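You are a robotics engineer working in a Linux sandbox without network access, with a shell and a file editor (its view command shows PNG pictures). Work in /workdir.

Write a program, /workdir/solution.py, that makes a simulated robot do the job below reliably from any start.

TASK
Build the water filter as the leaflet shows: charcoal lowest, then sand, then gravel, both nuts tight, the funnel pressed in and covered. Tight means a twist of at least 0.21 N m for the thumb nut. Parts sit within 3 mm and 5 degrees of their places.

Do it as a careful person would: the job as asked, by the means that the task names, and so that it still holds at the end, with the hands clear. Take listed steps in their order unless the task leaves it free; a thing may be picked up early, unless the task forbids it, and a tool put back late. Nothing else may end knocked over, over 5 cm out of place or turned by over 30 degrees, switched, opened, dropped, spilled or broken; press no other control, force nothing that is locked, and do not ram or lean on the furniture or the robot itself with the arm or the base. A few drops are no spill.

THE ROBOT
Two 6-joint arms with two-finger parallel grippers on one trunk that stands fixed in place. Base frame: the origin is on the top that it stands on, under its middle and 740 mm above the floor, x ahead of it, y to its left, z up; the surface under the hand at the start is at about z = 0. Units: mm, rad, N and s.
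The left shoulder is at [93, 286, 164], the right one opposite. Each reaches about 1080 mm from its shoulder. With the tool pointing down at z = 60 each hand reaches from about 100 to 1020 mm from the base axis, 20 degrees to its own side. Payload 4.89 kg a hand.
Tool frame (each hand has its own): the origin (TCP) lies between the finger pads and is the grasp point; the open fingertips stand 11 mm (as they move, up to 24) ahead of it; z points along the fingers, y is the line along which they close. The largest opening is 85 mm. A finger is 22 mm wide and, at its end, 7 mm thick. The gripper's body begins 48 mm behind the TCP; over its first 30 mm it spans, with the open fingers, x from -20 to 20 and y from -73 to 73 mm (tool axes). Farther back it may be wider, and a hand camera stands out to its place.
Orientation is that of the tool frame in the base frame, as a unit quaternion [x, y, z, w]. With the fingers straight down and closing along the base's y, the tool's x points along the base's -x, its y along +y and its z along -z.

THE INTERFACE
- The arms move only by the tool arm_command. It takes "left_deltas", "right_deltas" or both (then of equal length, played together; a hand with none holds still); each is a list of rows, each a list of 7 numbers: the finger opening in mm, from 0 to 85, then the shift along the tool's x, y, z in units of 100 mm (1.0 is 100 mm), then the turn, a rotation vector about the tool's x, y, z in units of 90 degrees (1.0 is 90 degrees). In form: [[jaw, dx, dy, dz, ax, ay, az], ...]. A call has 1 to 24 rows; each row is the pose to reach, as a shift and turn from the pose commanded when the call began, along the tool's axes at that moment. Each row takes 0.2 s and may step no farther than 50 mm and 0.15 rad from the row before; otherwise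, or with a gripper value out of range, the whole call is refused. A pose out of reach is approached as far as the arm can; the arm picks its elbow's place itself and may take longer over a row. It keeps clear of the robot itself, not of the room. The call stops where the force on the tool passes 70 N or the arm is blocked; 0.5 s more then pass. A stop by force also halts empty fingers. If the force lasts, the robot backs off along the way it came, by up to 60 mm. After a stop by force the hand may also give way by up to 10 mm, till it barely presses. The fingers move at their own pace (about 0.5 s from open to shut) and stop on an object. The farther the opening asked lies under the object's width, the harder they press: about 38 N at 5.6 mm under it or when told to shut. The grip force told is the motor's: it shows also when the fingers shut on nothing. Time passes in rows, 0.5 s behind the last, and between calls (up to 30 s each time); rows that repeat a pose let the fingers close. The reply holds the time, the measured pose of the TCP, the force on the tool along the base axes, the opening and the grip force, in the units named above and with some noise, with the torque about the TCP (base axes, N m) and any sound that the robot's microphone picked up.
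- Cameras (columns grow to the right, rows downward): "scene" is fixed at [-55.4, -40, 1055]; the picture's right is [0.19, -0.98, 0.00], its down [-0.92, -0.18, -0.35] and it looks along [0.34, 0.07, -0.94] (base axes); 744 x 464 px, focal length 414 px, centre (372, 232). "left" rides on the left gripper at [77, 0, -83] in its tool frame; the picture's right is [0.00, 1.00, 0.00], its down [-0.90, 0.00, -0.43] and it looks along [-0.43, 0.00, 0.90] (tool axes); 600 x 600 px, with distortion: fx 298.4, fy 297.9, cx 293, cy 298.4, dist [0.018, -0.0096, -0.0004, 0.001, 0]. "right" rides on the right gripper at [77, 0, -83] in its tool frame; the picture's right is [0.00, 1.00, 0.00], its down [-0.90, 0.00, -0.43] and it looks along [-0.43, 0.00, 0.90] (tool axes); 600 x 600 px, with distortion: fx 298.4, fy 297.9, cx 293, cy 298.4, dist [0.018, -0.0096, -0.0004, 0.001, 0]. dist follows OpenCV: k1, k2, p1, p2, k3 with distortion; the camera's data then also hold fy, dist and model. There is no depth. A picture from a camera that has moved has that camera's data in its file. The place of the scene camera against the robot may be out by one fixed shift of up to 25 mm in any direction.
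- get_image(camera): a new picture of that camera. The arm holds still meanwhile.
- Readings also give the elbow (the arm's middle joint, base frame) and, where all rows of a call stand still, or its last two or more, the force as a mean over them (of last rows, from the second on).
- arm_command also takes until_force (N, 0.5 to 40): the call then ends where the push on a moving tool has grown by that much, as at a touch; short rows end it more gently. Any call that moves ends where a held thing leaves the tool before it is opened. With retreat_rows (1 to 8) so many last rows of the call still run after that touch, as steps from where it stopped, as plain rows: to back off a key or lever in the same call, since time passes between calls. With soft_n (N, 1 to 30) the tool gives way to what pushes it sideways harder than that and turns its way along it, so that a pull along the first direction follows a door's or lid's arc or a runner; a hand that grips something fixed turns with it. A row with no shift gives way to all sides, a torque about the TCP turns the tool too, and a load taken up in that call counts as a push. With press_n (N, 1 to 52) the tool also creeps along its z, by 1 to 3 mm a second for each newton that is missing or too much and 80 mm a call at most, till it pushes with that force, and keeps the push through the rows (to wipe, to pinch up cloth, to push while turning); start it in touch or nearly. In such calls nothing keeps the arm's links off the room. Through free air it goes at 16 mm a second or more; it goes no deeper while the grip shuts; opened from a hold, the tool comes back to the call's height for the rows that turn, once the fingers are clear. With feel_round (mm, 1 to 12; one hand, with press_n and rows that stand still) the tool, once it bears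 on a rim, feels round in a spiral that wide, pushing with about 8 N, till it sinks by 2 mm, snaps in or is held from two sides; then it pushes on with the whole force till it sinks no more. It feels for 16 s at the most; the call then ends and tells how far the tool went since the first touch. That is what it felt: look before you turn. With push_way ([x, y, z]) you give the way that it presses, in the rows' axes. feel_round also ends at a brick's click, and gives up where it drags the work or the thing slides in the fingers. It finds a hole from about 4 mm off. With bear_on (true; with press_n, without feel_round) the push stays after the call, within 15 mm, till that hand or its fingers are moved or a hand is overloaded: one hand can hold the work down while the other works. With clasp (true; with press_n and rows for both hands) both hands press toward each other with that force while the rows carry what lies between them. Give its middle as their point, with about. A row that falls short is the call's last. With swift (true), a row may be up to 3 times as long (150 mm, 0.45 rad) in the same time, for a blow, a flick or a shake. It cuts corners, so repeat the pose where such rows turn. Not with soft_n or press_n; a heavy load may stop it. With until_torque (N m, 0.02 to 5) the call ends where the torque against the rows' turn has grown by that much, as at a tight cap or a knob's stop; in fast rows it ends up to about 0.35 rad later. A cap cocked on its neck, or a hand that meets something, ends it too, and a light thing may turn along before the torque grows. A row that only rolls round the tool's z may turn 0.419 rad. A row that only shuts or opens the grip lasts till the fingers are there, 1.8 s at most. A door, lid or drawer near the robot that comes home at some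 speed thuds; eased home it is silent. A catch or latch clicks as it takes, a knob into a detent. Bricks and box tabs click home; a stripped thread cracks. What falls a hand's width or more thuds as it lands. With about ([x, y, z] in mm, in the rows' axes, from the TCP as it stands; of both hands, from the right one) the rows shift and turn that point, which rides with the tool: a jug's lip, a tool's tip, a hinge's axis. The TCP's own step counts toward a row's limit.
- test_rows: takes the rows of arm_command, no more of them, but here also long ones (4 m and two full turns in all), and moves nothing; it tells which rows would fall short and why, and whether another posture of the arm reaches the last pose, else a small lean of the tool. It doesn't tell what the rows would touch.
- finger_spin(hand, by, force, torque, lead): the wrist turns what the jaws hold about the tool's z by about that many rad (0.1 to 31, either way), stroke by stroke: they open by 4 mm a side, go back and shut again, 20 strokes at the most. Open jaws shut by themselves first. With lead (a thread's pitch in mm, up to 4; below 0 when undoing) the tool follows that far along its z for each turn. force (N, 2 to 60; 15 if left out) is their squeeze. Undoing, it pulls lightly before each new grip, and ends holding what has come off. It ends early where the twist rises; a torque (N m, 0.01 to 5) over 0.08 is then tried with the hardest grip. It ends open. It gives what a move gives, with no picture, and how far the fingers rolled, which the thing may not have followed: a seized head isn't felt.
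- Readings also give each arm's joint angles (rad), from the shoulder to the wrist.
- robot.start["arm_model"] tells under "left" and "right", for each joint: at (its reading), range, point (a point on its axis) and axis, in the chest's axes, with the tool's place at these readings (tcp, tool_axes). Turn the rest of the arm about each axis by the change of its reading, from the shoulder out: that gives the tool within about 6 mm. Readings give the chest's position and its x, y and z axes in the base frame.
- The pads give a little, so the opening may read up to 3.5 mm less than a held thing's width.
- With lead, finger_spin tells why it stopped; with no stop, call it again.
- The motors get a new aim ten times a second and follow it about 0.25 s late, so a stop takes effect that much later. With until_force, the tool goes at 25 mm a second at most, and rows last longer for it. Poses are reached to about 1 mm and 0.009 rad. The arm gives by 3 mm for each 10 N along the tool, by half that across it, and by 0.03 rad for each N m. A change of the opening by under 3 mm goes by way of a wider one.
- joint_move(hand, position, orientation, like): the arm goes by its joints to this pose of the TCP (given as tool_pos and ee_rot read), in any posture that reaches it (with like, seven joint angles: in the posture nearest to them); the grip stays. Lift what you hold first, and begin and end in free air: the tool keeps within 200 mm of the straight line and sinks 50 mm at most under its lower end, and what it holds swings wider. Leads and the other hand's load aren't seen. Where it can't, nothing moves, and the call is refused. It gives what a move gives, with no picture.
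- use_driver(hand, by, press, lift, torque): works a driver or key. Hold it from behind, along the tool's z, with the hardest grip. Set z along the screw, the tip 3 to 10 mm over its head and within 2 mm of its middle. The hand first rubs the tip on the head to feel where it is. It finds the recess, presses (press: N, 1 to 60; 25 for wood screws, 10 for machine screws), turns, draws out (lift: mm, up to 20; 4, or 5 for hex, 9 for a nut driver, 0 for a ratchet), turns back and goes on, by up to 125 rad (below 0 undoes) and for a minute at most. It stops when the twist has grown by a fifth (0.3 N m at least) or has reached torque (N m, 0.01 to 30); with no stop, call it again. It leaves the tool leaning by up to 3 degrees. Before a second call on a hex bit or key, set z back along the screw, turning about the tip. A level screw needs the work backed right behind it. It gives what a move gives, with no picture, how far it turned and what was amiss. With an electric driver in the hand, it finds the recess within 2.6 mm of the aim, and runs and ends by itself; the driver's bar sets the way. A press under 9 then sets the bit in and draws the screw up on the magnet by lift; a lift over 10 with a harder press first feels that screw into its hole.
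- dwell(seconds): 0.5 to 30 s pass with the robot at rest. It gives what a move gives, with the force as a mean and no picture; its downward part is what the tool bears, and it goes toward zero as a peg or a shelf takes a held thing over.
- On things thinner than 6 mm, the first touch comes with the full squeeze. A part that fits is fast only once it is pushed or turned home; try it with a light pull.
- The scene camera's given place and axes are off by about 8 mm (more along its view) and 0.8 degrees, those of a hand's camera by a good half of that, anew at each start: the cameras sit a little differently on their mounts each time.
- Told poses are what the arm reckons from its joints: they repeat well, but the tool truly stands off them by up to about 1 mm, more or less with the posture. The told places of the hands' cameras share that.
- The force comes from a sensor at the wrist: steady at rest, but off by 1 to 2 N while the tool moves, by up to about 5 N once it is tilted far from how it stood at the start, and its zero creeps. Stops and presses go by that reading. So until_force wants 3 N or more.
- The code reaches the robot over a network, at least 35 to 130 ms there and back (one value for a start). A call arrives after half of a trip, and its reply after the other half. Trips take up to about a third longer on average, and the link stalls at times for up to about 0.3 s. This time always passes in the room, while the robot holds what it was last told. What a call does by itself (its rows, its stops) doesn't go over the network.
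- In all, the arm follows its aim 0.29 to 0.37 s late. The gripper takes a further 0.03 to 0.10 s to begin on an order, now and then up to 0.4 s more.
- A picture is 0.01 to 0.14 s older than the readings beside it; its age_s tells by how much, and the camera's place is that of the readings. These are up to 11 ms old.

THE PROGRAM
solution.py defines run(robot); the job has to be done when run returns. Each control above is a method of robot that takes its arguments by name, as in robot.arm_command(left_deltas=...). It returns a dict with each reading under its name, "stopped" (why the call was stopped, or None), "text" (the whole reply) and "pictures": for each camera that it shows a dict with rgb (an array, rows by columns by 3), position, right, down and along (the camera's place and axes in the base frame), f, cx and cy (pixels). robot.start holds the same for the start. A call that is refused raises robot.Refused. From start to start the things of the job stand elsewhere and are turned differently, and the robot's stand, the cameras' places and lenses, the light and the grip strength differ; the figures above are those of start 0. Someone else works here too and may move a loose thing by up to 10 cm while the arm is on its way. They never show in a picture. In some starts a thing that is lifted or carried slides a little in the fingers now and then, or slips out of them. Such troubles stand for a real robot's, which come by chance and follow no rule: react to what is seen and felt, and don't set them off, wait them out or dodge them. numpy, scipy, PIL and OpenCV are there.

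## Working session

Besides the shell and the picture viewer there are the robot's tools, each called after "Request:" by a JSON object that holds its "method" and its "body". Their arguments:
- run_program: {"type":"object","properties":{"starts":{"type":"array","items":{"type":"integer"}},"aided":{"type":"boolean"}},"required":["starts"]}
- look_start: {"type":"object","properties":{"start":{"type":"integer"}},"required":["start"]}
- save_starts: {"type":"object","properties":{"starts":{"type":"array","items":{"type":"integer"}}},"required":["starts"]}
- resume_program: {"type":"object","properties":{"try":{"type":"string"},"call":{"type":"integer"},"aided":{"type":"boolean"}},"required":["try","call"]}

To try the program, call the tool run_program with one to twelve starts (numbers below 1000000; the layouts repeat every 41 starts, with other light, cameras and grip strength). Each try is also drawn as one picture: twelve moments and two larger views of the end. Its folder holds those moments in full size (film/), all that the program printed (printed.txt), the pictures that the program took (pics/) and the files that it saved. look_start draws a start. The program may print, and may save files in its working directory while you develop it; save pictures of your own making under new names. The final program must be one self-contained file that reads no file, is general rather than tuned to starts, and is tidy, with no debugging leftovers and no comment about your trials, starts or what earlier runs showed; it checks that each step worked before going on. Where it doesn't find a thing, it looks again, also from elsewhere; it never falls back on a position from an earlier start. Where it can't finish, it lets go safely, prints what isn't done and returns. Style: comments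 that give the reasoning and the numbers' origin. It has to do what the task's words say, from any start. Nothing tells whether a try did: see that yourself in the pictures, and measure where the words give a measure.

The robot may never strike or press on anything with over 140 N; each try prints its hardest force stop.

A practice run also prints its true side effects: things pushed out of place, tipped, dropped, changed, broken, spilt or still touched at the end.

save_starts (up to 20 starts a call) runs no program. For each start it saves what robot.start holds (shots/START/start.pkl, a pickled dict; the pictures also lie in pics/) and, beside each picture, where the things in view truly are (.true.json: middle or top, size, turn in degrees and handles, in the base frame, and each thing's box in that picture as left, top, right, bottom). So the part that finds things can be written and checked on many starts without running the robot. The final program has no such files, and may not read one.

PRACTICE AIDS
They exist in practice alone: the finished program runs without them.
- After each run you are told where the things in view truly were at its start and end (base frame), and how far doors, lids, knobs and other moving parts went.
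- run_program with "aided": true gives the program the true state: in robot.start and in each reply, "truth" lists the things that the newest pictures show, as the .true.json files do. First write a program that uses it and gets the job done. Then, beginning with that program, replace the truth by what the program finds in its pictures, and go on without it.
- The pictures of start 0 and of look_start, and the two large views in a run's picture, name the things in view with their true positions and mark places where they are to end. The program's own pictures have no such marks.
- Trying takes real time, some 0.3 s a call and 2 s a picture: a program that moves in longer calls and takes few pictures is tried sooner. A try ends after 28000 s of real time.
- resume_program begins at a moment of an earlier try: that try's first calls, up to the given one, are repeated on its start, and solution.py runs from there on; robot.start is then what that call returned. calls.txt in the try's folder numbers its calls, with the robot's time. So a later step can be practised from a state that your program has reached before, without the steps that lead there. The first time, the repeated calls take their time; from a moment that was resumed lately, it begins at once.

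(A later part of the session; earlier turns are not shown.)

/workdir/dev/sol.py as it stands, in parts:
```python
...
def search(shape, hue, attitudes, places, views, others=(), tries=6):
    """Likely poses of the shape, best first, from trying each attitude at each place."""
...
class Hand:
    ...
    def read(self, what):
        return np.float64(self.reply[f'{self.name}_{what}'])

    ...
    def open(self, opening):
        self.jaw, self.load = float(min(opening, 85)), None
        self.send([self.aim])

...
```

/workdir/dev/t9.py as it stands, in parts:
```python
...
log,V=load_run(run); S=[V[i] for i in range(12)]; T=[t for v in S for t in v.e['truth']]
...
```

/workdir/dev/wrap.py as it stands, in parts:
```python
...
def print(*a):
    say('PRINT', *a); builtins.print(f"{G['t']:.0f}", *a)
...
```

```bash
cd /workdir/runs; python3 - <<'E'
import glob,re
for f in sorted(glob.glob('02[2-9]*/log.txt')+glob.glob('030*/log.txt')):
    L=open(f).read().split('\n'); buf=[]
    for l in L:
        if ' insert:' in l: buf=[]
        if re.search(r' (load|slid\?) ',l): buf.append(l)
        m=re.search(r'lower (\w+) height (\S+)',l)
        if m and abs(float(m[2]))>2.4 and 'sleeve' not in buf[0]:
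            print(f[:11],m[1],m[2],re.search(r'load +(.*?) \d\.',buf[0])[1],' ; '.join(re.sub(r' +',' ',re.sub(r'.*?(load|slid\?) .*? (\d\.\d\d) .*err (\[.*?\]).*',r'\1 \2 \3',b)) for b in buf[:4]))
E
cd ../dev; export OMP_NUM_THREADS=1; (python3 t9.py 030_start73 1; python3 t9.py 019_start8 2) > /tmp/a.txt 2>&1 & (python3 t9.py 019_start39 2; python3 t9.py 019_start9 2) > /tmp/b.txt 2>&1; wait; cat /tmp/a.txt /tmp/b.txt | cut -c1-330
```

```text
022_start20 True -3.2 second nut load 0.54 [ 1.6 1.3 -1.3] ; slid? 0.50 [ 2.2 2. -2.5] ; load 0.54 [ 2. 1.7 -1.7] ; slid? 0.50 [ 2.5 2.3 -2.7]
022_start24 True -3.0 second nut load 0.43 [1.4 0.4 0. ] ; slid? 0.51 [ 2.9 2.5 -4. ] ; load 0.44 [1.6 0.4 0.2] ; slid? 0.53 [ 2.7 2.5 -3.4]
028_start42 True 2.8 top plate load 0.40 [-2. -3.6 3.9] ; slid? 0.45 [ 0.1 -3.8 1.4] ; load 0.42 [-1.8 -3.1 3.2] ; slid? 0.46 [ 0.1 -3.3 0.9]
028_start44 True 3.3 second nut load 0.53 [-0.7 -1.2 -1. ] ; slid? 0.51 [ 0.2 -2.5 -3.2] ; load 0.53 [ 0.3 -1.8 -0.5] ; slid? 0.53 [ 1.4 -2.9 -2.6]
028_start47 True -2.5 lid load 0.33 [-0.7 0.9 2.2] ; slid? 0.51 [ 0.6 -1.7 -2.6] ; load 0.51 [ 0.4 -0.7 -2.8] ; slid? 0.54 [-0.2 -0.4 -1.7]
028_start53 True 3.8 lid load 0.32 [ 1.6 0.8 -0.2] ; slid? 0.35 [ 2.4 1. -0.6] ; load 0.34 [2. 0.4 0.2] ; slid? 0.29 [ 5.6 0.9 -3. ]
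028_start54 True 4.6 spout plate load 0.68 [ 1.3 -0.7 0.3] ; slid? 0.70 [ 1.4 -0.6 0.6] ; load 0.68 [ 1.3 -0.1 0. ] ; slid? 0.70 [1.3 0.1 0.3]
028_start56 True 3.7 first nut load 0.60 [ 1.6 0.1 -0.5] ; slid? 0.46 [ 4. 4.4 -5.8] ; load 0.56 [ 1.6 -0.3 -0.6] ; slid? 0.56 [ 2.8 2. -3.6]
028_start56 True 3.2 funnel load 0.36 [ 0.1 -1.5 -0.6] ; slid? 0.34 [-0.1 -1.4 -0.4] ; load 0.34 [ 0.1 -2.5 -0.4] ; slid? 0.34 [-2. -0.2 2.7]
029_start64 True 2.9 first nut load 0.54 [-0.6 -0.6 0. ] ; slid? 0.59 [ 0.6 -2.9 -3. ] ; load 0.55 [ 0.2 -0.5 -0.4] ; slid? 0.60 [ 1.5 -2.8 -3.7]
029_start65 True 3.1 lid load 0.34 [ 0.3 -0.4 -0.8] ; slid? 0.43 [ 0.6 -0.1 -1.5] ; load 0.48 [ 0.5 0.6 -1.8] ; slid? 0.44 [ 0.6 0.5 -1.2]
029_start66 True 4.5 top plate load 0.64 [ 0.4 0. -0.4] ; slid? 0.69 [ 0.3 -0.4 0.3] ; load 0.61 [-0.2 0.3 -0.5] ; slid? 0.69 [-0.3 -0.3 0.5]
030_start75 True 3.9 second nut load 0.49 [ 0.1 -0.2 -0.2] ; slid? 0.35 [ 3.2 -4.6 -6.3] ; load 0.52 [-0.5 -0.2 -0.6] ; slid? 0.40 [ 2. -2.7 -4.4]
030_start77 True 3.6 spout plate load 0.69 [-1.2 -0.1 -0.8] ; slid? 0.71 [-1.3 0.1 0.2] ; load 0.61 [-0.2 -1.1 -1.1] ; slid? 0.71 [-0.3 -0.8 -0.2]
030_start77 True 2.7 first nut load 0.52 [ 0. 0.3 -0.1] ; slid? 0.55 [ 1.6 -0.8 -2.9] ; load 0.51 [-0.4 0.3 -0.8] ; slid? 0.54 [ 1.3 -0.9 -3.9]
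030_start79 True -3.6 first nut load 0.51 [0.1 0.6 0.3] ; slid? 0.63 [ 2.2 1.7 -3.2] ; load 0.66 [ 1.9 2. -3. ] ; slid? 0.61 [ 2.7 2.4 -4. ]
030_start82 True 2.7 second nut load 0.51 [-0.3 -0.4 2.8] ; slid? 0.48 [ 3.4 2.4 -3.2] ; load 0.53 [-0.4 -0.6 2.8] ; slid? 0.52 [ 2.8 2.1 -2.6]
030_start84 True 2.8 spout plate load 0.73 [-0. -0.8 -0.7] ; slid? 0.75 [ 0. -0.8 -1. ] ; load 0.65 [ 1. -0.4 0.1] ; slid? 0.69 [ 0.7 -0.4 0.7]
030_start73 sand 0.68 t0; top plate 0.75 t0; funnel 0.70 t0; nut 0.73 t0; nut 0.56 t0; charcoal 0.74 t0; gravel 0.63 t0; spout plate 0.70 t0; sleeve 0.53 t0; sleeve 0.53 t0; lid 0.72 t0; cup 0.68 t0
   n 12 cpu 108
  resurvey 38 [] cpu 7 n 12
030_start73 top plate 0.76 t0; funnel 0.69 t0; nut 0.73 t0; nut 0.56 t0; lid 0.72 t0; sleeve 0.62 t0
019_start8 sand 0.67 t0; top plate 0.78 t0; funnel 0.77 t0; nut 0.71 t0; nut 0.70 t0; charcoal 0.73 t0; gravel 0.67 t0; spout plate 0.83 t0; sleeve 0.58 t0; sleeve 0.57 t0; lid 0.74 t0; cup 0.70 t0
   n 12 cpu 89
      cands cup [(0.86, [349.0, -12.0, 38.0], 0)]
  resurvey 14 ['cup'] cpu 16 n 12
019_start8 cup 0.66 t0
      cands charcoal [(0.81, [429.0, 79.0, 21.0], 180)]
  resurvey 32 ['charcoal'] cpu 22 n 12
019_start8 charcoal 0.61 t180
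019_start39 sand 0.73 t0; top plate 0.80 t12; funnel 0.75 t0; nut 0.69 t0; nut 0.67 t0; charcoal 0.76 t0; gravel 0.67 t0; spout plate 0.78 t0; sleeve 0.60 t0; sleeve 0.58 t0; lid 0.76 t0; cup 0.73 t0
   n 12 cpu 95
      cands charcoal [(0.87, [320.0, -271.0, 21.0], 0)]
  resurvey 21 ['charcoal'] cpu 16 n 12
019_start39 charcoal 0.67 t0
      cands second sleeve [(0.69, [389.0, 314.0, 60.0], 0)]
  resurvey 50 ['second sleeve'] cpu 12 n 12
019_start39 sleeve 0.49 t0
019_start9 sand 0.65 t0; top plate 0.74 t7; funnel 0.64 t0; nut 0.71 t0; nut 0.71 t0; charcoal 0.72 t0; gravel 0.69 t0; spout plate 0.75 t0; sleeve 0.61 t0; sleeve 0.56 t0; lid 0.76 t0; cup 0.75 t0
   n 12 cpu 93
      cands cup [(0.9, [235.0, -190.0, 26.0], 0)]
  resurvey 13 ['cup'] cpu 22 n 12
019_start9 cup 0.70 t0
      cands spout plate [(0.88, [344.0, 23.0, 83.0], 0)]
  resurvey 31 ['spout plate'] cpu 18 n 12
019_start9 spout plate 0.68 t0
```

```bash
cd /workdir/runs; python3 - <<'E'
import glob,re
import numpy as np
P=re.compile(r' (load|slid\?) +(.*?) (\d\.\d\d) at .*? tilt (\S+) \| err \[(.*?)\] true tilt (\d+)(?: dyaw (\S+))?')
for f in sorted(glob.glob('019*/log.txt')+glob.glob('02*/log.txt')+glob.glob('030*/log.txt')):
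    prev=None
    for l in open(f):
        m=P.search(l)
        if not m: continue
        if m[1]=='slid?' and prev and float(m[3])>float(prev[3])+0.08 and 'sleeve' not in m[2] and m[6]!='180':
            a,b=(np.array(x[5].split(),float) for x in (prev,m))
            print(m[2].replace('first ','').replace('second ','')[:6].ljust(6),f[:11],prev[3],m[3],'xy %.1f->%.1f z %.1f->%.1f'%(np.hypot(*a[:2]),np.hypot(*b[:2]),a[2],b[2]),'tilt',prev[4],m[4],'true',m[6])
        prev=m
E

```

```text
cup    019_start1/ 0.51 0.61 xy 0.8->1.3 z -0.7->-1.8 tilt 0.2 0.1 true 0
spout  019_start1/ 0.62 0.73 xy 0.9->1.3 z 0.0->-1.2 tilt 0.3 0.6 true 1
charco 019_start1/ 0.39 0.60 xy 1.0->2.2 z 0.6->-2.4 tilt 0.1 1.5 true 0
charco 019_start1/ 0.36 0.49 xy 3.6->2.1 z 2.0->-2.9 tilt 0.3 0.1 true 1
sand   019_start1/ 0.38 0.48 xy 0.7->1.6 z -0.1->-2.6 tilt 0.0 1.9 true 0
gravel 019_start1/ 0.41 0.53 xy 0.4->1.9 z 0.5->-1.8 tilt 0.1 1.7 true 0
top pl 019_start1/ 0.21 0.65 xy 1.1->2.0 z 4.7->-0.7 tilt 4.0 17.9 true 18
nut    019_start1/ 0.41 0.59 xy 0.9->2.9 z 3.7->-1.7 tilt 0.1 2.6 true 1
funnel 019_start1/ 0.28 0.65 xy 6.4->2.1 z -4.8->-1.5 tilt 0.2 0.5 true 1
lid    019_start1/ 0.25 0.39 xy 1.8->2.4 z -0.2->-7.6 tilt 0.2 9.1 true 0
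charco 019_start10 0.31 0.49 xy 1.0->1.9 z 0.7->-2.2 tilt 0.4 1.3 true 0
gravel 019_start10 0.34 0.43 xy 1.0->0.5 z 0.1->-1.3 tilt 0.4 0.1 true 0
funnel 019_start10 0.25 0.64 xy 7.1->1.9 z -5.0->-0.2 tilt 0.2 0.6 true 1
lid    019_start10 0.25 0.41 xy 0.9->0.4 z -5.1->-2.8 tilt 0.2 3.0 true 0
cup    019_start37 0.42 0.62 xy 1.9->1.6 z 1.2->-0.3 tilt 0.1 0.1 true 0
charco 019_start37 0.19 0.64 xy 1.7->2.1 z 7.2->-2.7 tilt 0.4 2.4 true 1
cup    019_start4/ 0.43 0.60 xy 0.6->1.1 z -0.0->-1.7 tilt 0.0 0.2 true 0
spout  019_start4/ 0.59 0.67 xy 0.9->1.1 z -0.3->-1.5 tilt 0.5 0.4 true 0
charco 019_start4/ 0.35 0.57 xy 1.2->1.7 z 3.0->-2.6 tilt 0.1 1.2 true 0
sand   019_start4/ 0.37 0.46 xy 1.4->1.8 z 0.5->-2.0 tilt 0.4 1.6 true 0
sand   019_start4/ 0.35 0.54 xy 3.3->1.6 z 1.4->-2.7 tilt 0.3 0.0 true 2
gravel 019_start4/ 0.39 0.53 xy 0.8->1.9 z -0.1->-2.5 tilt 0.4 1.9 true 0
lid    019_start4/ 0.37 0.51 xy 1.2->0.6 z -0.5->-4.9 tilt 0.2 13.4 true 0
cup    019_start5/ 0.55 0.66 xy 0.3->0.8 z 0.4->-0.5 tilt 0.2 0.4 true 0
cup    019_start7/ 0.28 0.66 xy 5.3->1.5 z 12.0->-0.2 tilt 0.3 0.5 true 0
spout  019_start7/ 0.63 0.72 xy 2.2->2.0 z 0.4->1.3 tilt 0.3 0.2 true 0
charco 019_start8/ 0.54 0.71 xy 1.1->1.5 z 0.6->-0.9 tilt 0.4 1.6 true 1
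funnel 019_start8/ 0.59 0.68 xy 1.1->1.5 z 0.6->0.5 tilt 0.1 0.8 true 1
cup    019_start9/ 0.52 0.62 xy 0.5->0.6 z -0.6->0.6 tilt 0.1 0.2 true 0
charco 019_start9/ 0.45 0.56 xy 0.3->0.1 z -0.2->0.1 tilt 0.4 1.0 true 0
top pl 019_start9/ 0.48 0.63 xy 0.7->1.2 z -0.4->0.2 tilt 0.4 0.3 true 0
top pl 019_start9/ 0.51 0.69 xy 1.0->0.2 z -1.2->0.9 tilt 1.1 0.8 true 1
funnel 019_start9/ 0.35 0.67 xy 0.2->1.7 z -0.9->1.8 tilt 0.4 0.3 true 1
cup    020_start9/ 0.45 0.59 xy 1.3->1.1 z -0.9->0.4 tilt 0.3 0.1 true 0
cup    021_start12 0.20 0.51 xy 6.8->2.7 z 15.1->-1.5 tilt 0.2 0.4 true 0
sand   021_start12 0.29 0.45 xy 0.5->2.0 z 2.8->-1.5 tilt 0.2 2.7 true 1
sand   021_start12 0.42 0.53 xy 1.6->0.5 z -1.4->-0.2 tilt 0.4 1.7 true 2
nut    021_start12 0.37 0.48 xy 2.4->2.6 z 0.4->-2.6 tilt 0.2 0.5 true 2
funnel 021_start13 0.58 0.76 xy 1.6->1.3 z -0.2->1.0 tilt 0.4 0.2 true 0
spout  021_start14 0.52 0.66 xy 1.2->1.7 z 0.2->1.5 tilt 0.7 0.2 true 0
lid    021_start14 0.47 0.55 xy 0.9->1.4 z -1.0->-1.5 tilt 0.2 2.2 true 0
spout  021_start15 0.58 0.69 xy 1.3->0.8 z -1.8->-0.4 tilt 1.2 0.7 true 1
lid    021_start17 0.51 0.60 xy 0.9->0.8 z 1.5->-0.1 tilt 0.3 1.7 true 0
cup    021_start22 0.48 0.57 xy 0.5->1.6 z -0.0->-1.6 tilt 0.1 0.4 true 0
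spout  021_start22 0.57 0.65 xy 0.5->0.8 z 0.2->-1.1 tilt 1.1 0.7 true 1
sand   021_start22 0.39 0.54 xy 0.6->2.2 z -0.2->-1.9 tilt 0.2 1.2 true 0
gravel 021_start22 0.37 0.59 xy 0.1->1.1 z 1.1->-1.1 tilt 0.3 0.3 true 0
top pl 021_start22 0.36 0.69 xy 4.3->0.9 z 3.2->-1.5 tilt 2.2 0.4 true 0
nut    021_start22 0.50 0.60 xy 0.8->2.2 z -0.5->-2.5 tilt 0.3 0.3 true 1
funnel 021_start22 0.55 0.65 xy 0.3->0.9 z -0.1->-0.8 tilt 0.2 0.2 true 1
lid    021_start22 0.40 0.49 xy 0.5->0.6 z -0.9->-2.4 tilt 0.1 1.8 true 0
funnel 021_start7/ 0.43 0.72 xy 1.2->1.2 z 0.2->1.7 tilt 0.3 0.6 true 0
top pl 022_start19 0.56 0.67 xy 0.7->0.2 z -0.5->0.5 tilt 0.6 1.1 true 0
funnel 022_start19 0.53 0.63 xy 1.1->1.2 z 0.6->1.2 tilt 0.3 0.4 true 1
cup    022_start20 0.57 0.69 xy 2.3->1.8 z -0.1->1.0 tilt 0.1 0.1 true 1
funnel 022_start20 0.39 0.67 xy 1.4->0.9 z -1.3->0.4 tilt 0.2 0.7 true 1
lid    022_start20 0.45 0.56 xy 1.2->0.7 z -1.3->-0.6 tilt 0.2 1.6 true 0
cup    022_start24 0.45 0.62 xy 0.8->1.5 z 0.5->-1.0 tilt 0.3 0.4 true 0
spout  022_start24 0.49 0.66 xy 0.8->1.3 z -0.4->-1.5 tilt 0.8 1.6 true 2
top pl 022_start24 0.55 0.70 xy 1.8->1.8 z -0.1->-1.5 tilt 0.6 0.1 true 0
nut    022_start24 0.49 0.58 xy 1.5->3.9 z -0.4->-4.0 tilt 0.7 4.5 true 1
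nut    022_start24 0.44 0.53 xy 1.6->3.7 z 0.2->-3.4 tilt 0.4 2.1 true 2
funnel 022_start24 0.34 0.70 xy 3.7->1.6 z -3.9->0.1 tilt 0.3 0.3 true 0
lid    022_start24 0.37 0.54 xy 0.7->0.8 z 0.2->-1.4 tilt 0.5 1.2 true 0
sand   022_start26 0.45 0.57 xy 0.2->0.8 z -0.8->0.3 tilt 0.2 0.2 true 0
funnel 022_start26 0.45 0.72 xy 0.2->0.9 z -0.1->1.3 tilt 0.3 0.3 true 0
top pl 022_start27 0.54 0.66 xy 0.9->0.6 z -2.1->-0.7 tilt 0.3 0.1 true 0
spout  022_start29 0.49 0.63 xy 0.7->1.0 z -1.2->0.5 tilt 0.6 0.8 true 2
charco 022_start29 0.42 0.53 xy 1.2->0.9 z -1.3->-1.3 tilt 0.1 1.2 true 0
funnel 022_start29 0.51 0.66 xy 0.4->1.1 z 1.1->2.2 tilt 0.3 0.4 true 0
gravel 022_start48 0.45 0.62 xy 1.0->1.3 z 0.5->-0.2 tilt 0.2 0.7 true 0
funnel 022_start48 0.41 0.64 xy 1.3->1.0 z -1.7->-0.5 tilt 0.3 0.4 true 1
lid    022_start48 0.33 0.57 xy 2.2->1.1 z 6.7->-0.5 tilt 0.3 2.2 true 0
top pl 022_start57 0.56 0.70 xy 2.1->1.5 z -1.2->-0.2 tilt 0.1 0.6 true 0
funnel 022_start57 0.67 0.77 xy 1.5->1.0 z 0.3->1.0 tilt 0.2 0.2 true 0
lid    022_start57 0.35 0.44 xy 1.4->1.1 z -0.8->-0.3 tilt 0.2 1.6 true 0
lid    023_start30 0.54 0.64 xy 1.9->1.8 z -0.6->-0.9 tilt 0.4 1.8 true 0
cup    023_start31 0.51 0.61 xy 2.3->2.1 z -0.0->0.8 tilt 0.2 0.2 true 0
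gravel 023_start31 0.42 0.53 xy 1.7->1.7 z -0.9->-0.5 tilt 0.2 1.8 true 0
funnel 023_start31 0.37 0.53 xy 0.1->1.6 z -0.3->2.1 tilt 0.3 0.0 true 2
cup    023_start32 0.47 0.63 xy 0.9->1.6 z 0.2->-1.0 tilt 0.1 0.4 true 0
spout  023_start32 0.63 0.72 xy 2.0->2.1 z 0.2->-0.8 tilt 0.8 0.1 true 0
nut    023_start32 0.45 0.60 xy 0.7->2.6 z -0.3->-3.3 tilt 0.1 3.0 true 1
lid    023_start32 0.49 0.61 xy 1.7->1.8 z -1.0->-1.5 tilt 0.5 1.8 true 0
cup    023_start33 0.55 0.67 xy 1.6->1.0 z -0.4->0.6 tilt 0.1 0.1 true 0
cup    023_start36 0.60 0.71 xy 1.6->2.1 z 0.6->-0.3 tilt 0.2 0.6 true 0
spout  023_start36 0.59 0.67 xy 1.6->1.5 z 0.0->-0.2 tilt 1.1 0.7 true 1
funnel 023_start38 0.34 0.70 xy 3.0->1.0 z -3.7->0.3 tilt 0.4 0.4 true 1
cup    023_start78 0.44 0.64 xy 0.9->2.2 z 0.4->-1.7 tilt 0.2 0.1 true 0
spout  023_start78 0.56 0.72 xy 1.1->1.4 z -0.7->-2.1 tilt 0.5 0.2 true 1
sand   023_start78 0.41 0.51 xy 0.4->1.5 z 0.7->-0.9 tilt 0.2 0.2 true 0
top pl 023_start78 0.42 0.62 xy 2.4->2.2 z 2.6->-1.9 tilt 0.5 0.4 true 1
nut    023_start78 0.55 0.65 xy 1.2->3.4 z -0.2->-3.4 tilt 0.3 1.8 true 1
gravel 023_start80 0.11 0.50 xy 3.3->1.2 z 17.8->-1.0 tilt 0.3 1.2 true 0
top pl 023_start80 0.49 0.62 xy 2.0->0.9 z -1.4->1.1 tilt 0.6 0.4 true 0
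funnel 023_start80 0.42 0.62 xy 1.3->2.8 z -0.6->0.6 tilt 0.2 0.2 true 1
cup    028_start42 0.49 0.67 xy 1.8->0.9 z 2.8->1.0 tilt 0.3 0.3 true 0
spout  028_start42 0.57 0.70 xy 1.9->1.5 z -0.0->1.4 tilt 0.7 0.2 true 0
charco 028_start42 0.48 0.59 xy 0.5->0.4 z -0.4->0.1 tilt 0.2 1.8 true 0
sand   028_start42 0.39 0.49 xy 1.2->0.6 z 0.3->1.1 tilt 0.1 2.0 true 0
gravel 028_start42 0.44 0.55 xy 0.9->0.3 z 0.0->0.5 tilt 0.2 1.7 true 0
funnel 028_start42 0.39 0.48 xy 1.0->0.5 z -0.1->-0.5 tilt 0.2 2.2 true 1
top pl 028_start44 0.31 0.56 xy 1.4->1.3 z 1.0->-1.7 tilt 2.3 0.1 true 1
cup    028_start45 0.47 0.63 xy 0.9->0.1 z -0.1->1.3 tilt 0.1 0.3 true 0
spout  028_start45 0.57 0.73 xy 0.9->0.1 z -0.6->0.8 tilt 1.3 0.3 true 0
charco 028_start45 0.46 0.58 xy 0.5->0.5 z -0.3->0.1 tilt 0.4 1.7 true 0
top pl 028_start45 0.52 0.72 xy 0.9->0.3 z -1.6->0.5 tilt 1.9 0.8 true 1
cup    028_start47 0.28 0.65 xy 10.7->1.4 z 12.3->0.6 tilt 0.2 1.7 true 2
top pl 028_start47 0.38 0.65 xy 1.5->0.8 z 4.9->0.9 tilt 0.6 0.6 true 0
lid    028_start47 0.33 0.51 xy 1.1->1.8 z 2.2->-2.6 tilt 0.5 2.1 true 0
cup    028_start49 0.43 0.57 xy 1.1->1.1 z -0.2->0.9 tilt 0.1 0.5 true 0
charco 028_start49 0.46 0.55 xy 0.9->0.4 z -0.0->0.9 tilt 0.1 0.1 true 0
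gravel 028_start49 0.41 0.50 xy 0.9->1.2 z -0.0->1.1 tilt 0.2 0.4 true 0
top pl 028_start49 0.55 0.64 xy 1.2->0.6 z -0.7->0.5 tilt 0.1 0.4 true 0
funnel 028_start49 0.35 0.68 xy 0.4->1.7 z -0.6->2.6 tilt 0.4 0.6 true 1
cup    028_start50 0.49 0.60 xy 1.6->0.9 z -0.3->0.6 tilt 0.1 0.2 true 0
spout  028_start50 0.60 0.71 xy 1.2->1.1 z 2.0->1.1 tilt 1.7 0.8 true 1
gravel 028_start50 0.38 0.49 xy 2.0->1.6 z -1.1->-0.2 tilt 0.2 1.8 true 0
funnel 028_start50 0.38 0.70 xy 2.1->1.2 z -0.4->1.5 tilt 0.1 0.3 true 0
cup    028_start51 0.40 0.55 xy 1.6->1.5 z -0.1->1.0 tilt 0.1 0.1 true 0
charco 028_start51 0.26 0.50 xy 4.9->1.3 z 6.8->-1.1 tilt 0.2 1.5 true 1
top pl 028_start51 0.50 0.59 xy 0.6->0.2 z -1.3->-0.4 tilt 0.5 1.0 true 1
funnel 028_start51 0.23 0.67 xy 1.9->1.6 z -6.0->-0.3 tilt 0.3 0.1 true 0
cup    028_start53 0.34 0.58 xy 1.5->0.6 z 2.5->-1.1 tilt 0.2 0.2 true 0
funnel 028_start53 0.47 0.56 xy 0.5->0.3 z 0.2->1.2 tilt 0.3 0.5 true 2
cup    028_start54 0.46 0.55 xy 1.9->2.6 z -0.3->-2.0 tilt 0.2 0.2 true 0
charco 028_start54 0.49 0.59 xy 1.4->1.4 z 0.4->-1.1 tilt 0.2 0.2 true 0
funnel 028_start54 0.54 0.68 xy 1.7->0.9 z 0.1->1.2 tilt 0.5 0.3 true 0
spout  028_start55 0.52 0.61 xy 1.4->1.6 z -0.9->1.5 tilt 1.3 3.2 true 0
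spout  028_start55 0.54 0.67 xy 2.2->2.0 z 2.4->0.9 tilt 0.0 2.8 true 3
top pl 028_start55 0.50 0.61 xy 1.9->1.6 z -1.9->-0.5 tilt 0.6 0.5 true 0
cup    028_start56 0.27 0.64 xy 0.5->1.5 z 5.9->-0.6 tilt 0.2 0.1 true 1
cup    028_start56 0.43 0.58 xy 0.6->0.5 z 3.3->0.3 tilt 0.1 2.8 true 0
sand   028_start56 0.28 0.46 xy 3.3->1.7 z 3.6->-0.9 tilt 0.2 1.7 true 0
sand   028_start56 0.44 0.53 xy 2.5->1.9 z -1.0->-0.4 tilt 0.2 1.7 true 1
top pl 028_start56 0.44 0.63 xy 1.9->2.0 z 2.1->-1.4 tilt 1.1 0.6 true 1
cup    029_start59 0.54 0.63 xy 0.3->0.9 z 0.4->1.8 tilt 0.2 0.4 true 0
gravel 029_start59 0.44 0.55 xy 1.5->1.1 z -0.3->1.0 tilt 0.1 0.1 true 0
top pl 029_start59 0.51 0.67 xy 2.2->1.7 z -0.9->0.8 tilt 0.5 0.2 true 0
lid    029_start59 0.53 0.62 xy 0.9->0.8 z -1.0->-0.1 tilt 0.4 1.6 true 1
top pl 029_start60 0.55 0.66 xy 1.7->1.1 z -1.5->0.1 tilt 0.5 0.2 true 1
cup    029_start61 0.61 0.71 xy 1.2->0.6 z -0.3->0.4 tilt 0.1 0.4 true 0
sand   029_start61 0.24 0.51 xy 6.3->1.2 z 12.0->-0.4 tilt 0.4 1.6 true 0
gravel 029_start61 0.47 0.60 xy 1.4->1.0 z 0.4->0.6 tilt 0.2 0.6 true 0
top pl 029_start61 0.59 0.69 xy 1.2->1.3 z -0.5->0.5 tilt 1.2 0.4 true 0
funnel 029_start61 0.62 0.77 xy 0.4->0.9 z -0.3->0.7 tilt 0.2 0.2 true 0
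lid    029_start61 0.28 0.49 xy 4.1->0.8 z 3.2->-0.7 tilt 0.1 1.4 true 0
charco 029_start62 0.49 0.58 xy 1.2->1.0 z 0.5->-0.7 tilt 0.3 2.0 true 0
charco 029_start63 0.37 0.47 xy 2.9->1.5 z 0.6->-1.2 tilt 0.4 0.2 true 0
top pl 029_start63 0.57 0.68 xy 1.4->1.4 z -1.1->-0.0 tilt 0.8 0.0 true 0
funnel 029_start64 0.56 0.71 xy 0.9->0.9 z 1.2->0.4 tilt 0.2 0.3 true 1
top pl 029_start65 0.57 0.72 xy 1.5->1.6 z -0.5->-1.2 tilt 1.2 0.7 true 1
lid    029_start65 0.34 0.43 xy 0.5->0.6 z -0.8->-1.5 tilt 0.3 1.9 true 0
lid    029_start66 0.49 0.59 xy 0.7->1.4 z -1.0->-0.6 tilt 0.2 2.1 true 0
top pl 029_start67 0.60 0.70 xy 1.1->0.8 z -0.8->0.2 tilt 0.4 0.6 true 0
funnel 029_start67 0.62 0.76 xy 0.7->1.1 z 0.5->-0.2 tilt 0.1 0.1 true 0
cup    029_start68 0.55 0.69 xy 1.9->1.5 z -0.5->0.5 tilt 0.2 0.2 true 0
spout  029_start68 0.51 0.61 xy 0.8->0.5 z -0.2->0.4 tilt 0.6 0.6 true 2
top pl 029_start68 0.49 0.63 xy 3.5->1.8 z -1.8->0.5 tilt 1.0 0.2 true 0
funnel 029_start68 0.40 0.56 xy 1.2->1.6 z -0.4->0.7 tilt 0.2 0.4 true 1
spout  030_start55 0.54 0.63 xy 1.7->1.6 z -0.8->0.9 tilt 0.2 1.2 true 0
sand   030_start55 0.34 0.43 xy 1.5->1.3 z -0.8->0.6 tilt 0.3 0.2 true 0
funnel 030_start55 0.49 0.61 xy 1.1->1.1 z 0.3->1.0 tilt 0.2 0.4 true 1
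top pl 030_start70 0.56 0.65 xy 0.9->0.6 z -1.6->-1.3 tilt 1.1 0.4 true 0
funnel 030_start70 0.53 0.69 xy 0.9->0.7 z -0.8->-0.1 tilt 0.2 0.4 true 0
top pl 030_start72 0.34 0.56 xy 2.5->1.0 z 1.7->-0.4 tilt 1.3 0.4 true 1
lid    030_start72 0.36 0.51 xy 0.9->0.6 z 0.1->-1.9 tilt 0.5 1.4 true 1
spout  030_start73 0.60 0.71 xy 1.7->1.4 z -0.2->0.2 tilt 1.7 0.4 true 1
spout  030_start75 0.50 0.69 xy 1.1->1.3 z -0.7->1.2 tilt 0.2 0.5 true 0
charco 030_start75 0.48 0.56 xy 1.0->1.5 z -0.5->-0.8 tilt 0.2 1.6 true 0
top pl 030_start75 0.46 0.61 xy 2.0->1.9 z -0.5->1.4 tilt 1.3 0.4 true 0
funnel 030_start75 0.58 0.68 xy 0.5->0.7 z -0.2->0.5 tilt 0.1 0.1 true 0
spout  030_start77 0.61 0.71 xy 1.1->0.9 z -1.1->-0.2 tilt 1.9 1.3 true 1
charco 030_start77 0.47 0.55 xy 1.0->0.4 z 0.1->-1.4 tilt 0.1 0.0 true 0
sand   030_start77 0.50 0.60 xy 1.4->0.6 z 1.0->-0.6 tilt 0.3 0.4 true 0
cup    030_start79 0.44 0.58 xy 0.9->1.9 z 0.3->-1.3 tilt 0.2 0.6 true 0
charco 030_start79 0.38 0.52 xy 1.3->2.2 z 0.2->-2.4 tilt 0.1 0.8 true 0
nut    030_start79 0.51 0.63 xy 0.6->2.8 z 0.3->-3.2 tilt 0.5 1.8 true 0
funnel 030_start79 0.48 0.65 xy 1.9->1.2 z -1.1->0.3 tilt 0.2 0.5 true 0
spout  030_start82 0.50 0.62 xy 1.7->1.5 z -1.1->0.2 tilt 0.6 0.6 true 1
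top pl 030_start82 0.38 0.62 xy 1.4->1.5 z -2.5->0.1 tilt 0.2 0.1 true 0
funnel 030_start82 0.48 0.56 xy 2.6->2.6 z 0.1->0.3 tilt 0.1 0.7 true 1
lid    030_start82 0.42 0.51 xy 0.6->0.5 z -1.5->0.9 tilt 0.2 1.9 true 0
spout  030_start85 0.47 0.58 xy 0.8->0.7 z -0.9->-1.2 tilt 1.8 0.6 true 0
top pl 030_start85 0.41 0.60 xy 0.2->0.9 z 1.7->-1.1 tilt 0.7 0.6 true 0
nut    030_start85 0.39 0.48 xy 1.3->3.7 z -0.8->-4.6 tilt 0.4 4.3 true 2
```

```bash
cd /workdir/runs; grep -n "survey:.*sleeve\|cands.*sleeve" 014_start23/log.txt 019_start8/log.txt 019_start9/log.txt 02*/log.txt | cut -c1-170 | head -30
```

```text
014_start23/log.txt:141: 498.9 survey:second sleeve pic 40
014_start23/log.txt:153: 624.5 survey:second sleeve pic 53
014_start23/log.txt:167: 768.4 survey:second sleeve pic 68
014_start23/log.txt:175: 876.1 survey:second sleeve pic 80
014_start23/log.txt:183: 974.6 survey:second sleeve pic 92
014_start23/log.txt:196:1100.4 survey:second sleeve pic 105
014_start23/log.txt:205:1194.4 survey:second sleeve pic 117
014_start23/log.txt:217:1352.3 survey:second sleeve pic 131
019_start8/log.txt:202:1246.1 survey:second sleeve pic 114
019_start8/log.txt:204:1335.2       cands second sleeve [(0.68, [386.0, 252.0, 60.0], 0)]
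019_start9/log.txt:164: 955.3 survey:second sleeve pic 86
019_start9/log.txt:166:1043.8       cands second sleeve [(0.48, [383.0, 80.0, 66.0], 0), (0.42, [307.0, 291.0, 9.0], 90), (0.42, [503.0, -139.0, 14.0], 90)]
021_start16/log.txt:157: 718.7 survey:first sleeve pic 62
021_start16/log.txt:159: 799.3       cands first sleeve [(0.43, [226.0, 386.0, 12.0], 90)]
021_start16/log.txt:166: 829.5 survey:first sleeve pic 75
021_start16/log.txt:168: 909.4       cands first sleeve [(0.36, [268.0, 417.0, 17.0], 90), (0.29, [225.0, 387.0, 9.0], 90)]
021_start16/log.txt:174: 909.4 survey:first sleeve pic 87
021_start16/log.txt:176:1010.0       cands first sleeve [(0.5, [337.0, -526.0, 18.0], 90), (0.47, [523.0, -424.0, 15.0], 90), (0.45, [449.0, 364.0, 9.0], 90), (0.3, [225.
021_start16/log.txt:184:1055.0 survey:first sleeve pic 100
021_start16/log.txt:186:1136.2       cands first sleeve [(0.47, [523.0, -425.0, 13.0], 90), (0.36, [337.0, -525.0, 19.0], 90), (0.29, [225.0, 387.0, 9.0], 90), (0.22, [26
021_start16/log.txt:194:1195.3 survey:first sleeve pic 113
021_start16/log.txt:196:1281.0       cands first sleeve [(0.49, [625.0, -512.0, 57.0], 0), (0.42, [528.0, -423.0, 16.0], 90)]
021_start16/log.txt:203:1326.1 survey:first sleeve pic 125
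021_start16/log.txt:210:1412.7 survey:first sleeve pic 137
021_start16/log.txt:212:1508.0       cands first sleeve [(0.45, [530.0, -422.0, 12.0], 90), (0.31, [627.0, -514.0, 54.0], 0)]
021_start16/log.txt:219:1548.0 survey:first sleeve pic 150
021_start16/log.txt:221:1625.5       cands first sleeve [(0.37, [670.0, -473.0, 9.0], 90), (0.29, [529.0, -423.0, 15.0], 90)]
021_start16/log.txt:227:1625.5 survey:first sleeve pic 162
021_start16/log.txt:229:1724.4       cands first sleeve [(0.36, [602.0, -516.0, 54.0], 0), (0.34, [627.0, -514.0, 54.0], 0), (0.28, [529.0, -422.0, 14.0], 90)]
021_start16/log.txt:236:1751.9 survey:first sleeve pic 175
```

```bash
cd /workdir; ls; ls dev; wc -l src/*; grep -n "SLEEVE" src/*.py
```

```text
cache
cache_old
dev
pics
runs
shots
solution.py
src
src_014
src_019
src_022
src_024
src_028
src_v1
start0
view
A.txt
B.txt
allsmoke.sh
base.py
build.sh
cam.py
cmp.py
data.py
dims.py
e70.py
e71.py
e72.py
e73.py
e74.py
e75.py
e76.py
ed.py
exp1.py
exp2.py
exp3.py
exp4.py
exp5.py
exp6.py
exp7.py
exp8.py
exp9.py
fake.py
hough.py
kin.py
lg.sh
mk.sh
mkcache.py
sheet.py
show.py
smoke.py
sol.py
t1.py
t10.py
t11.py
t12.py
t13.py
t14.py
t15.py
t16.py
t17.py
t18.py
t19.py
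t2.py
t20.py
t21.py
t22.py
t23.py
t24.py
t25.py
t26.py
t27.py
t28.py
t29.py
t3.py
t30.py
t31.py
t32.py
t33.py
t34.py
t35.py
t36.py
t37.py
t38.py
t39.py
t4.py
t40.py
t41.py
t42.py
t43.py
t44.py
t45.py
t46.py
t47.py
t48.py
t5.py
t6.py
t60.py
t61.py
t62.py
t63.py
t64.py
t65.py
t66.py
t67.py
t7.py
t8.py
t9.py
tools.py
truth.py
v.py
wrap.py
   105 src/10_geom.py
   229 src/20_shapes.py
   452 src/30_vision.py
    95 src/40_robot.py
   158 src/45_hand.py
   341 src/50_room.py
   147 src/55_clear.py
   541 src/60_job.py
  2068 total
src/20_shapes.py:165:SLEEVE = turned([(4.4, 0), (9.5, 0), (9.5, 108.3), (4.4, 108.3)], (0, 1, 2, 3), (1,), step=9.0)
src/20_shapes.py:167:SLEEVE.core = np.float32([(0, 0, z) for z in (14, 41, 68, 90, *range(100, 108))])
src/50_room.py:51:SLEEVE_KIND = dict(shape=SLEEVE, entry=135, holds=tuple(Hold(20, z, 13) for z in (92, 60, 28)),
src/50_room.py:60:    Part('first sleeve', hue=GREY, seat=(ROD_X, 88), **SLEEVE_KIND),
src/50_room.py:61:    Part('second sleeve', hue=GREY, seat=(-ROD_X, 88), **SLEEVE_KIND),
src/50_room.py:274:            afloat = shape is SLEEVE and thing.tilt < 5 * DEG and 9 < thing.pose[2, 3] < 80
src/50_room.py:302:        if shape is SLEEVE and part in self.lifted_from:
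src/50_room.py:312:        note(settled(shape, part.hue, way_in, views, things, snug=shape is SLEEVE), views, BELIEVED)
src/60_job.py:161:        if part.shape is not SLEEVE or seen.score < 0.8 * BELIEVED:
src/60_job.py:304:        sleeve = Thing(SLEEVE, hand.aim @ hand.load.pose)
src/60_job.py:305:        on_peg = part.shape is SLEEVE and sleeve.tilt < 35 * DEG
src/60_job.py:472:        allowed = 8 if part.shape is SLEEVE else 4
```

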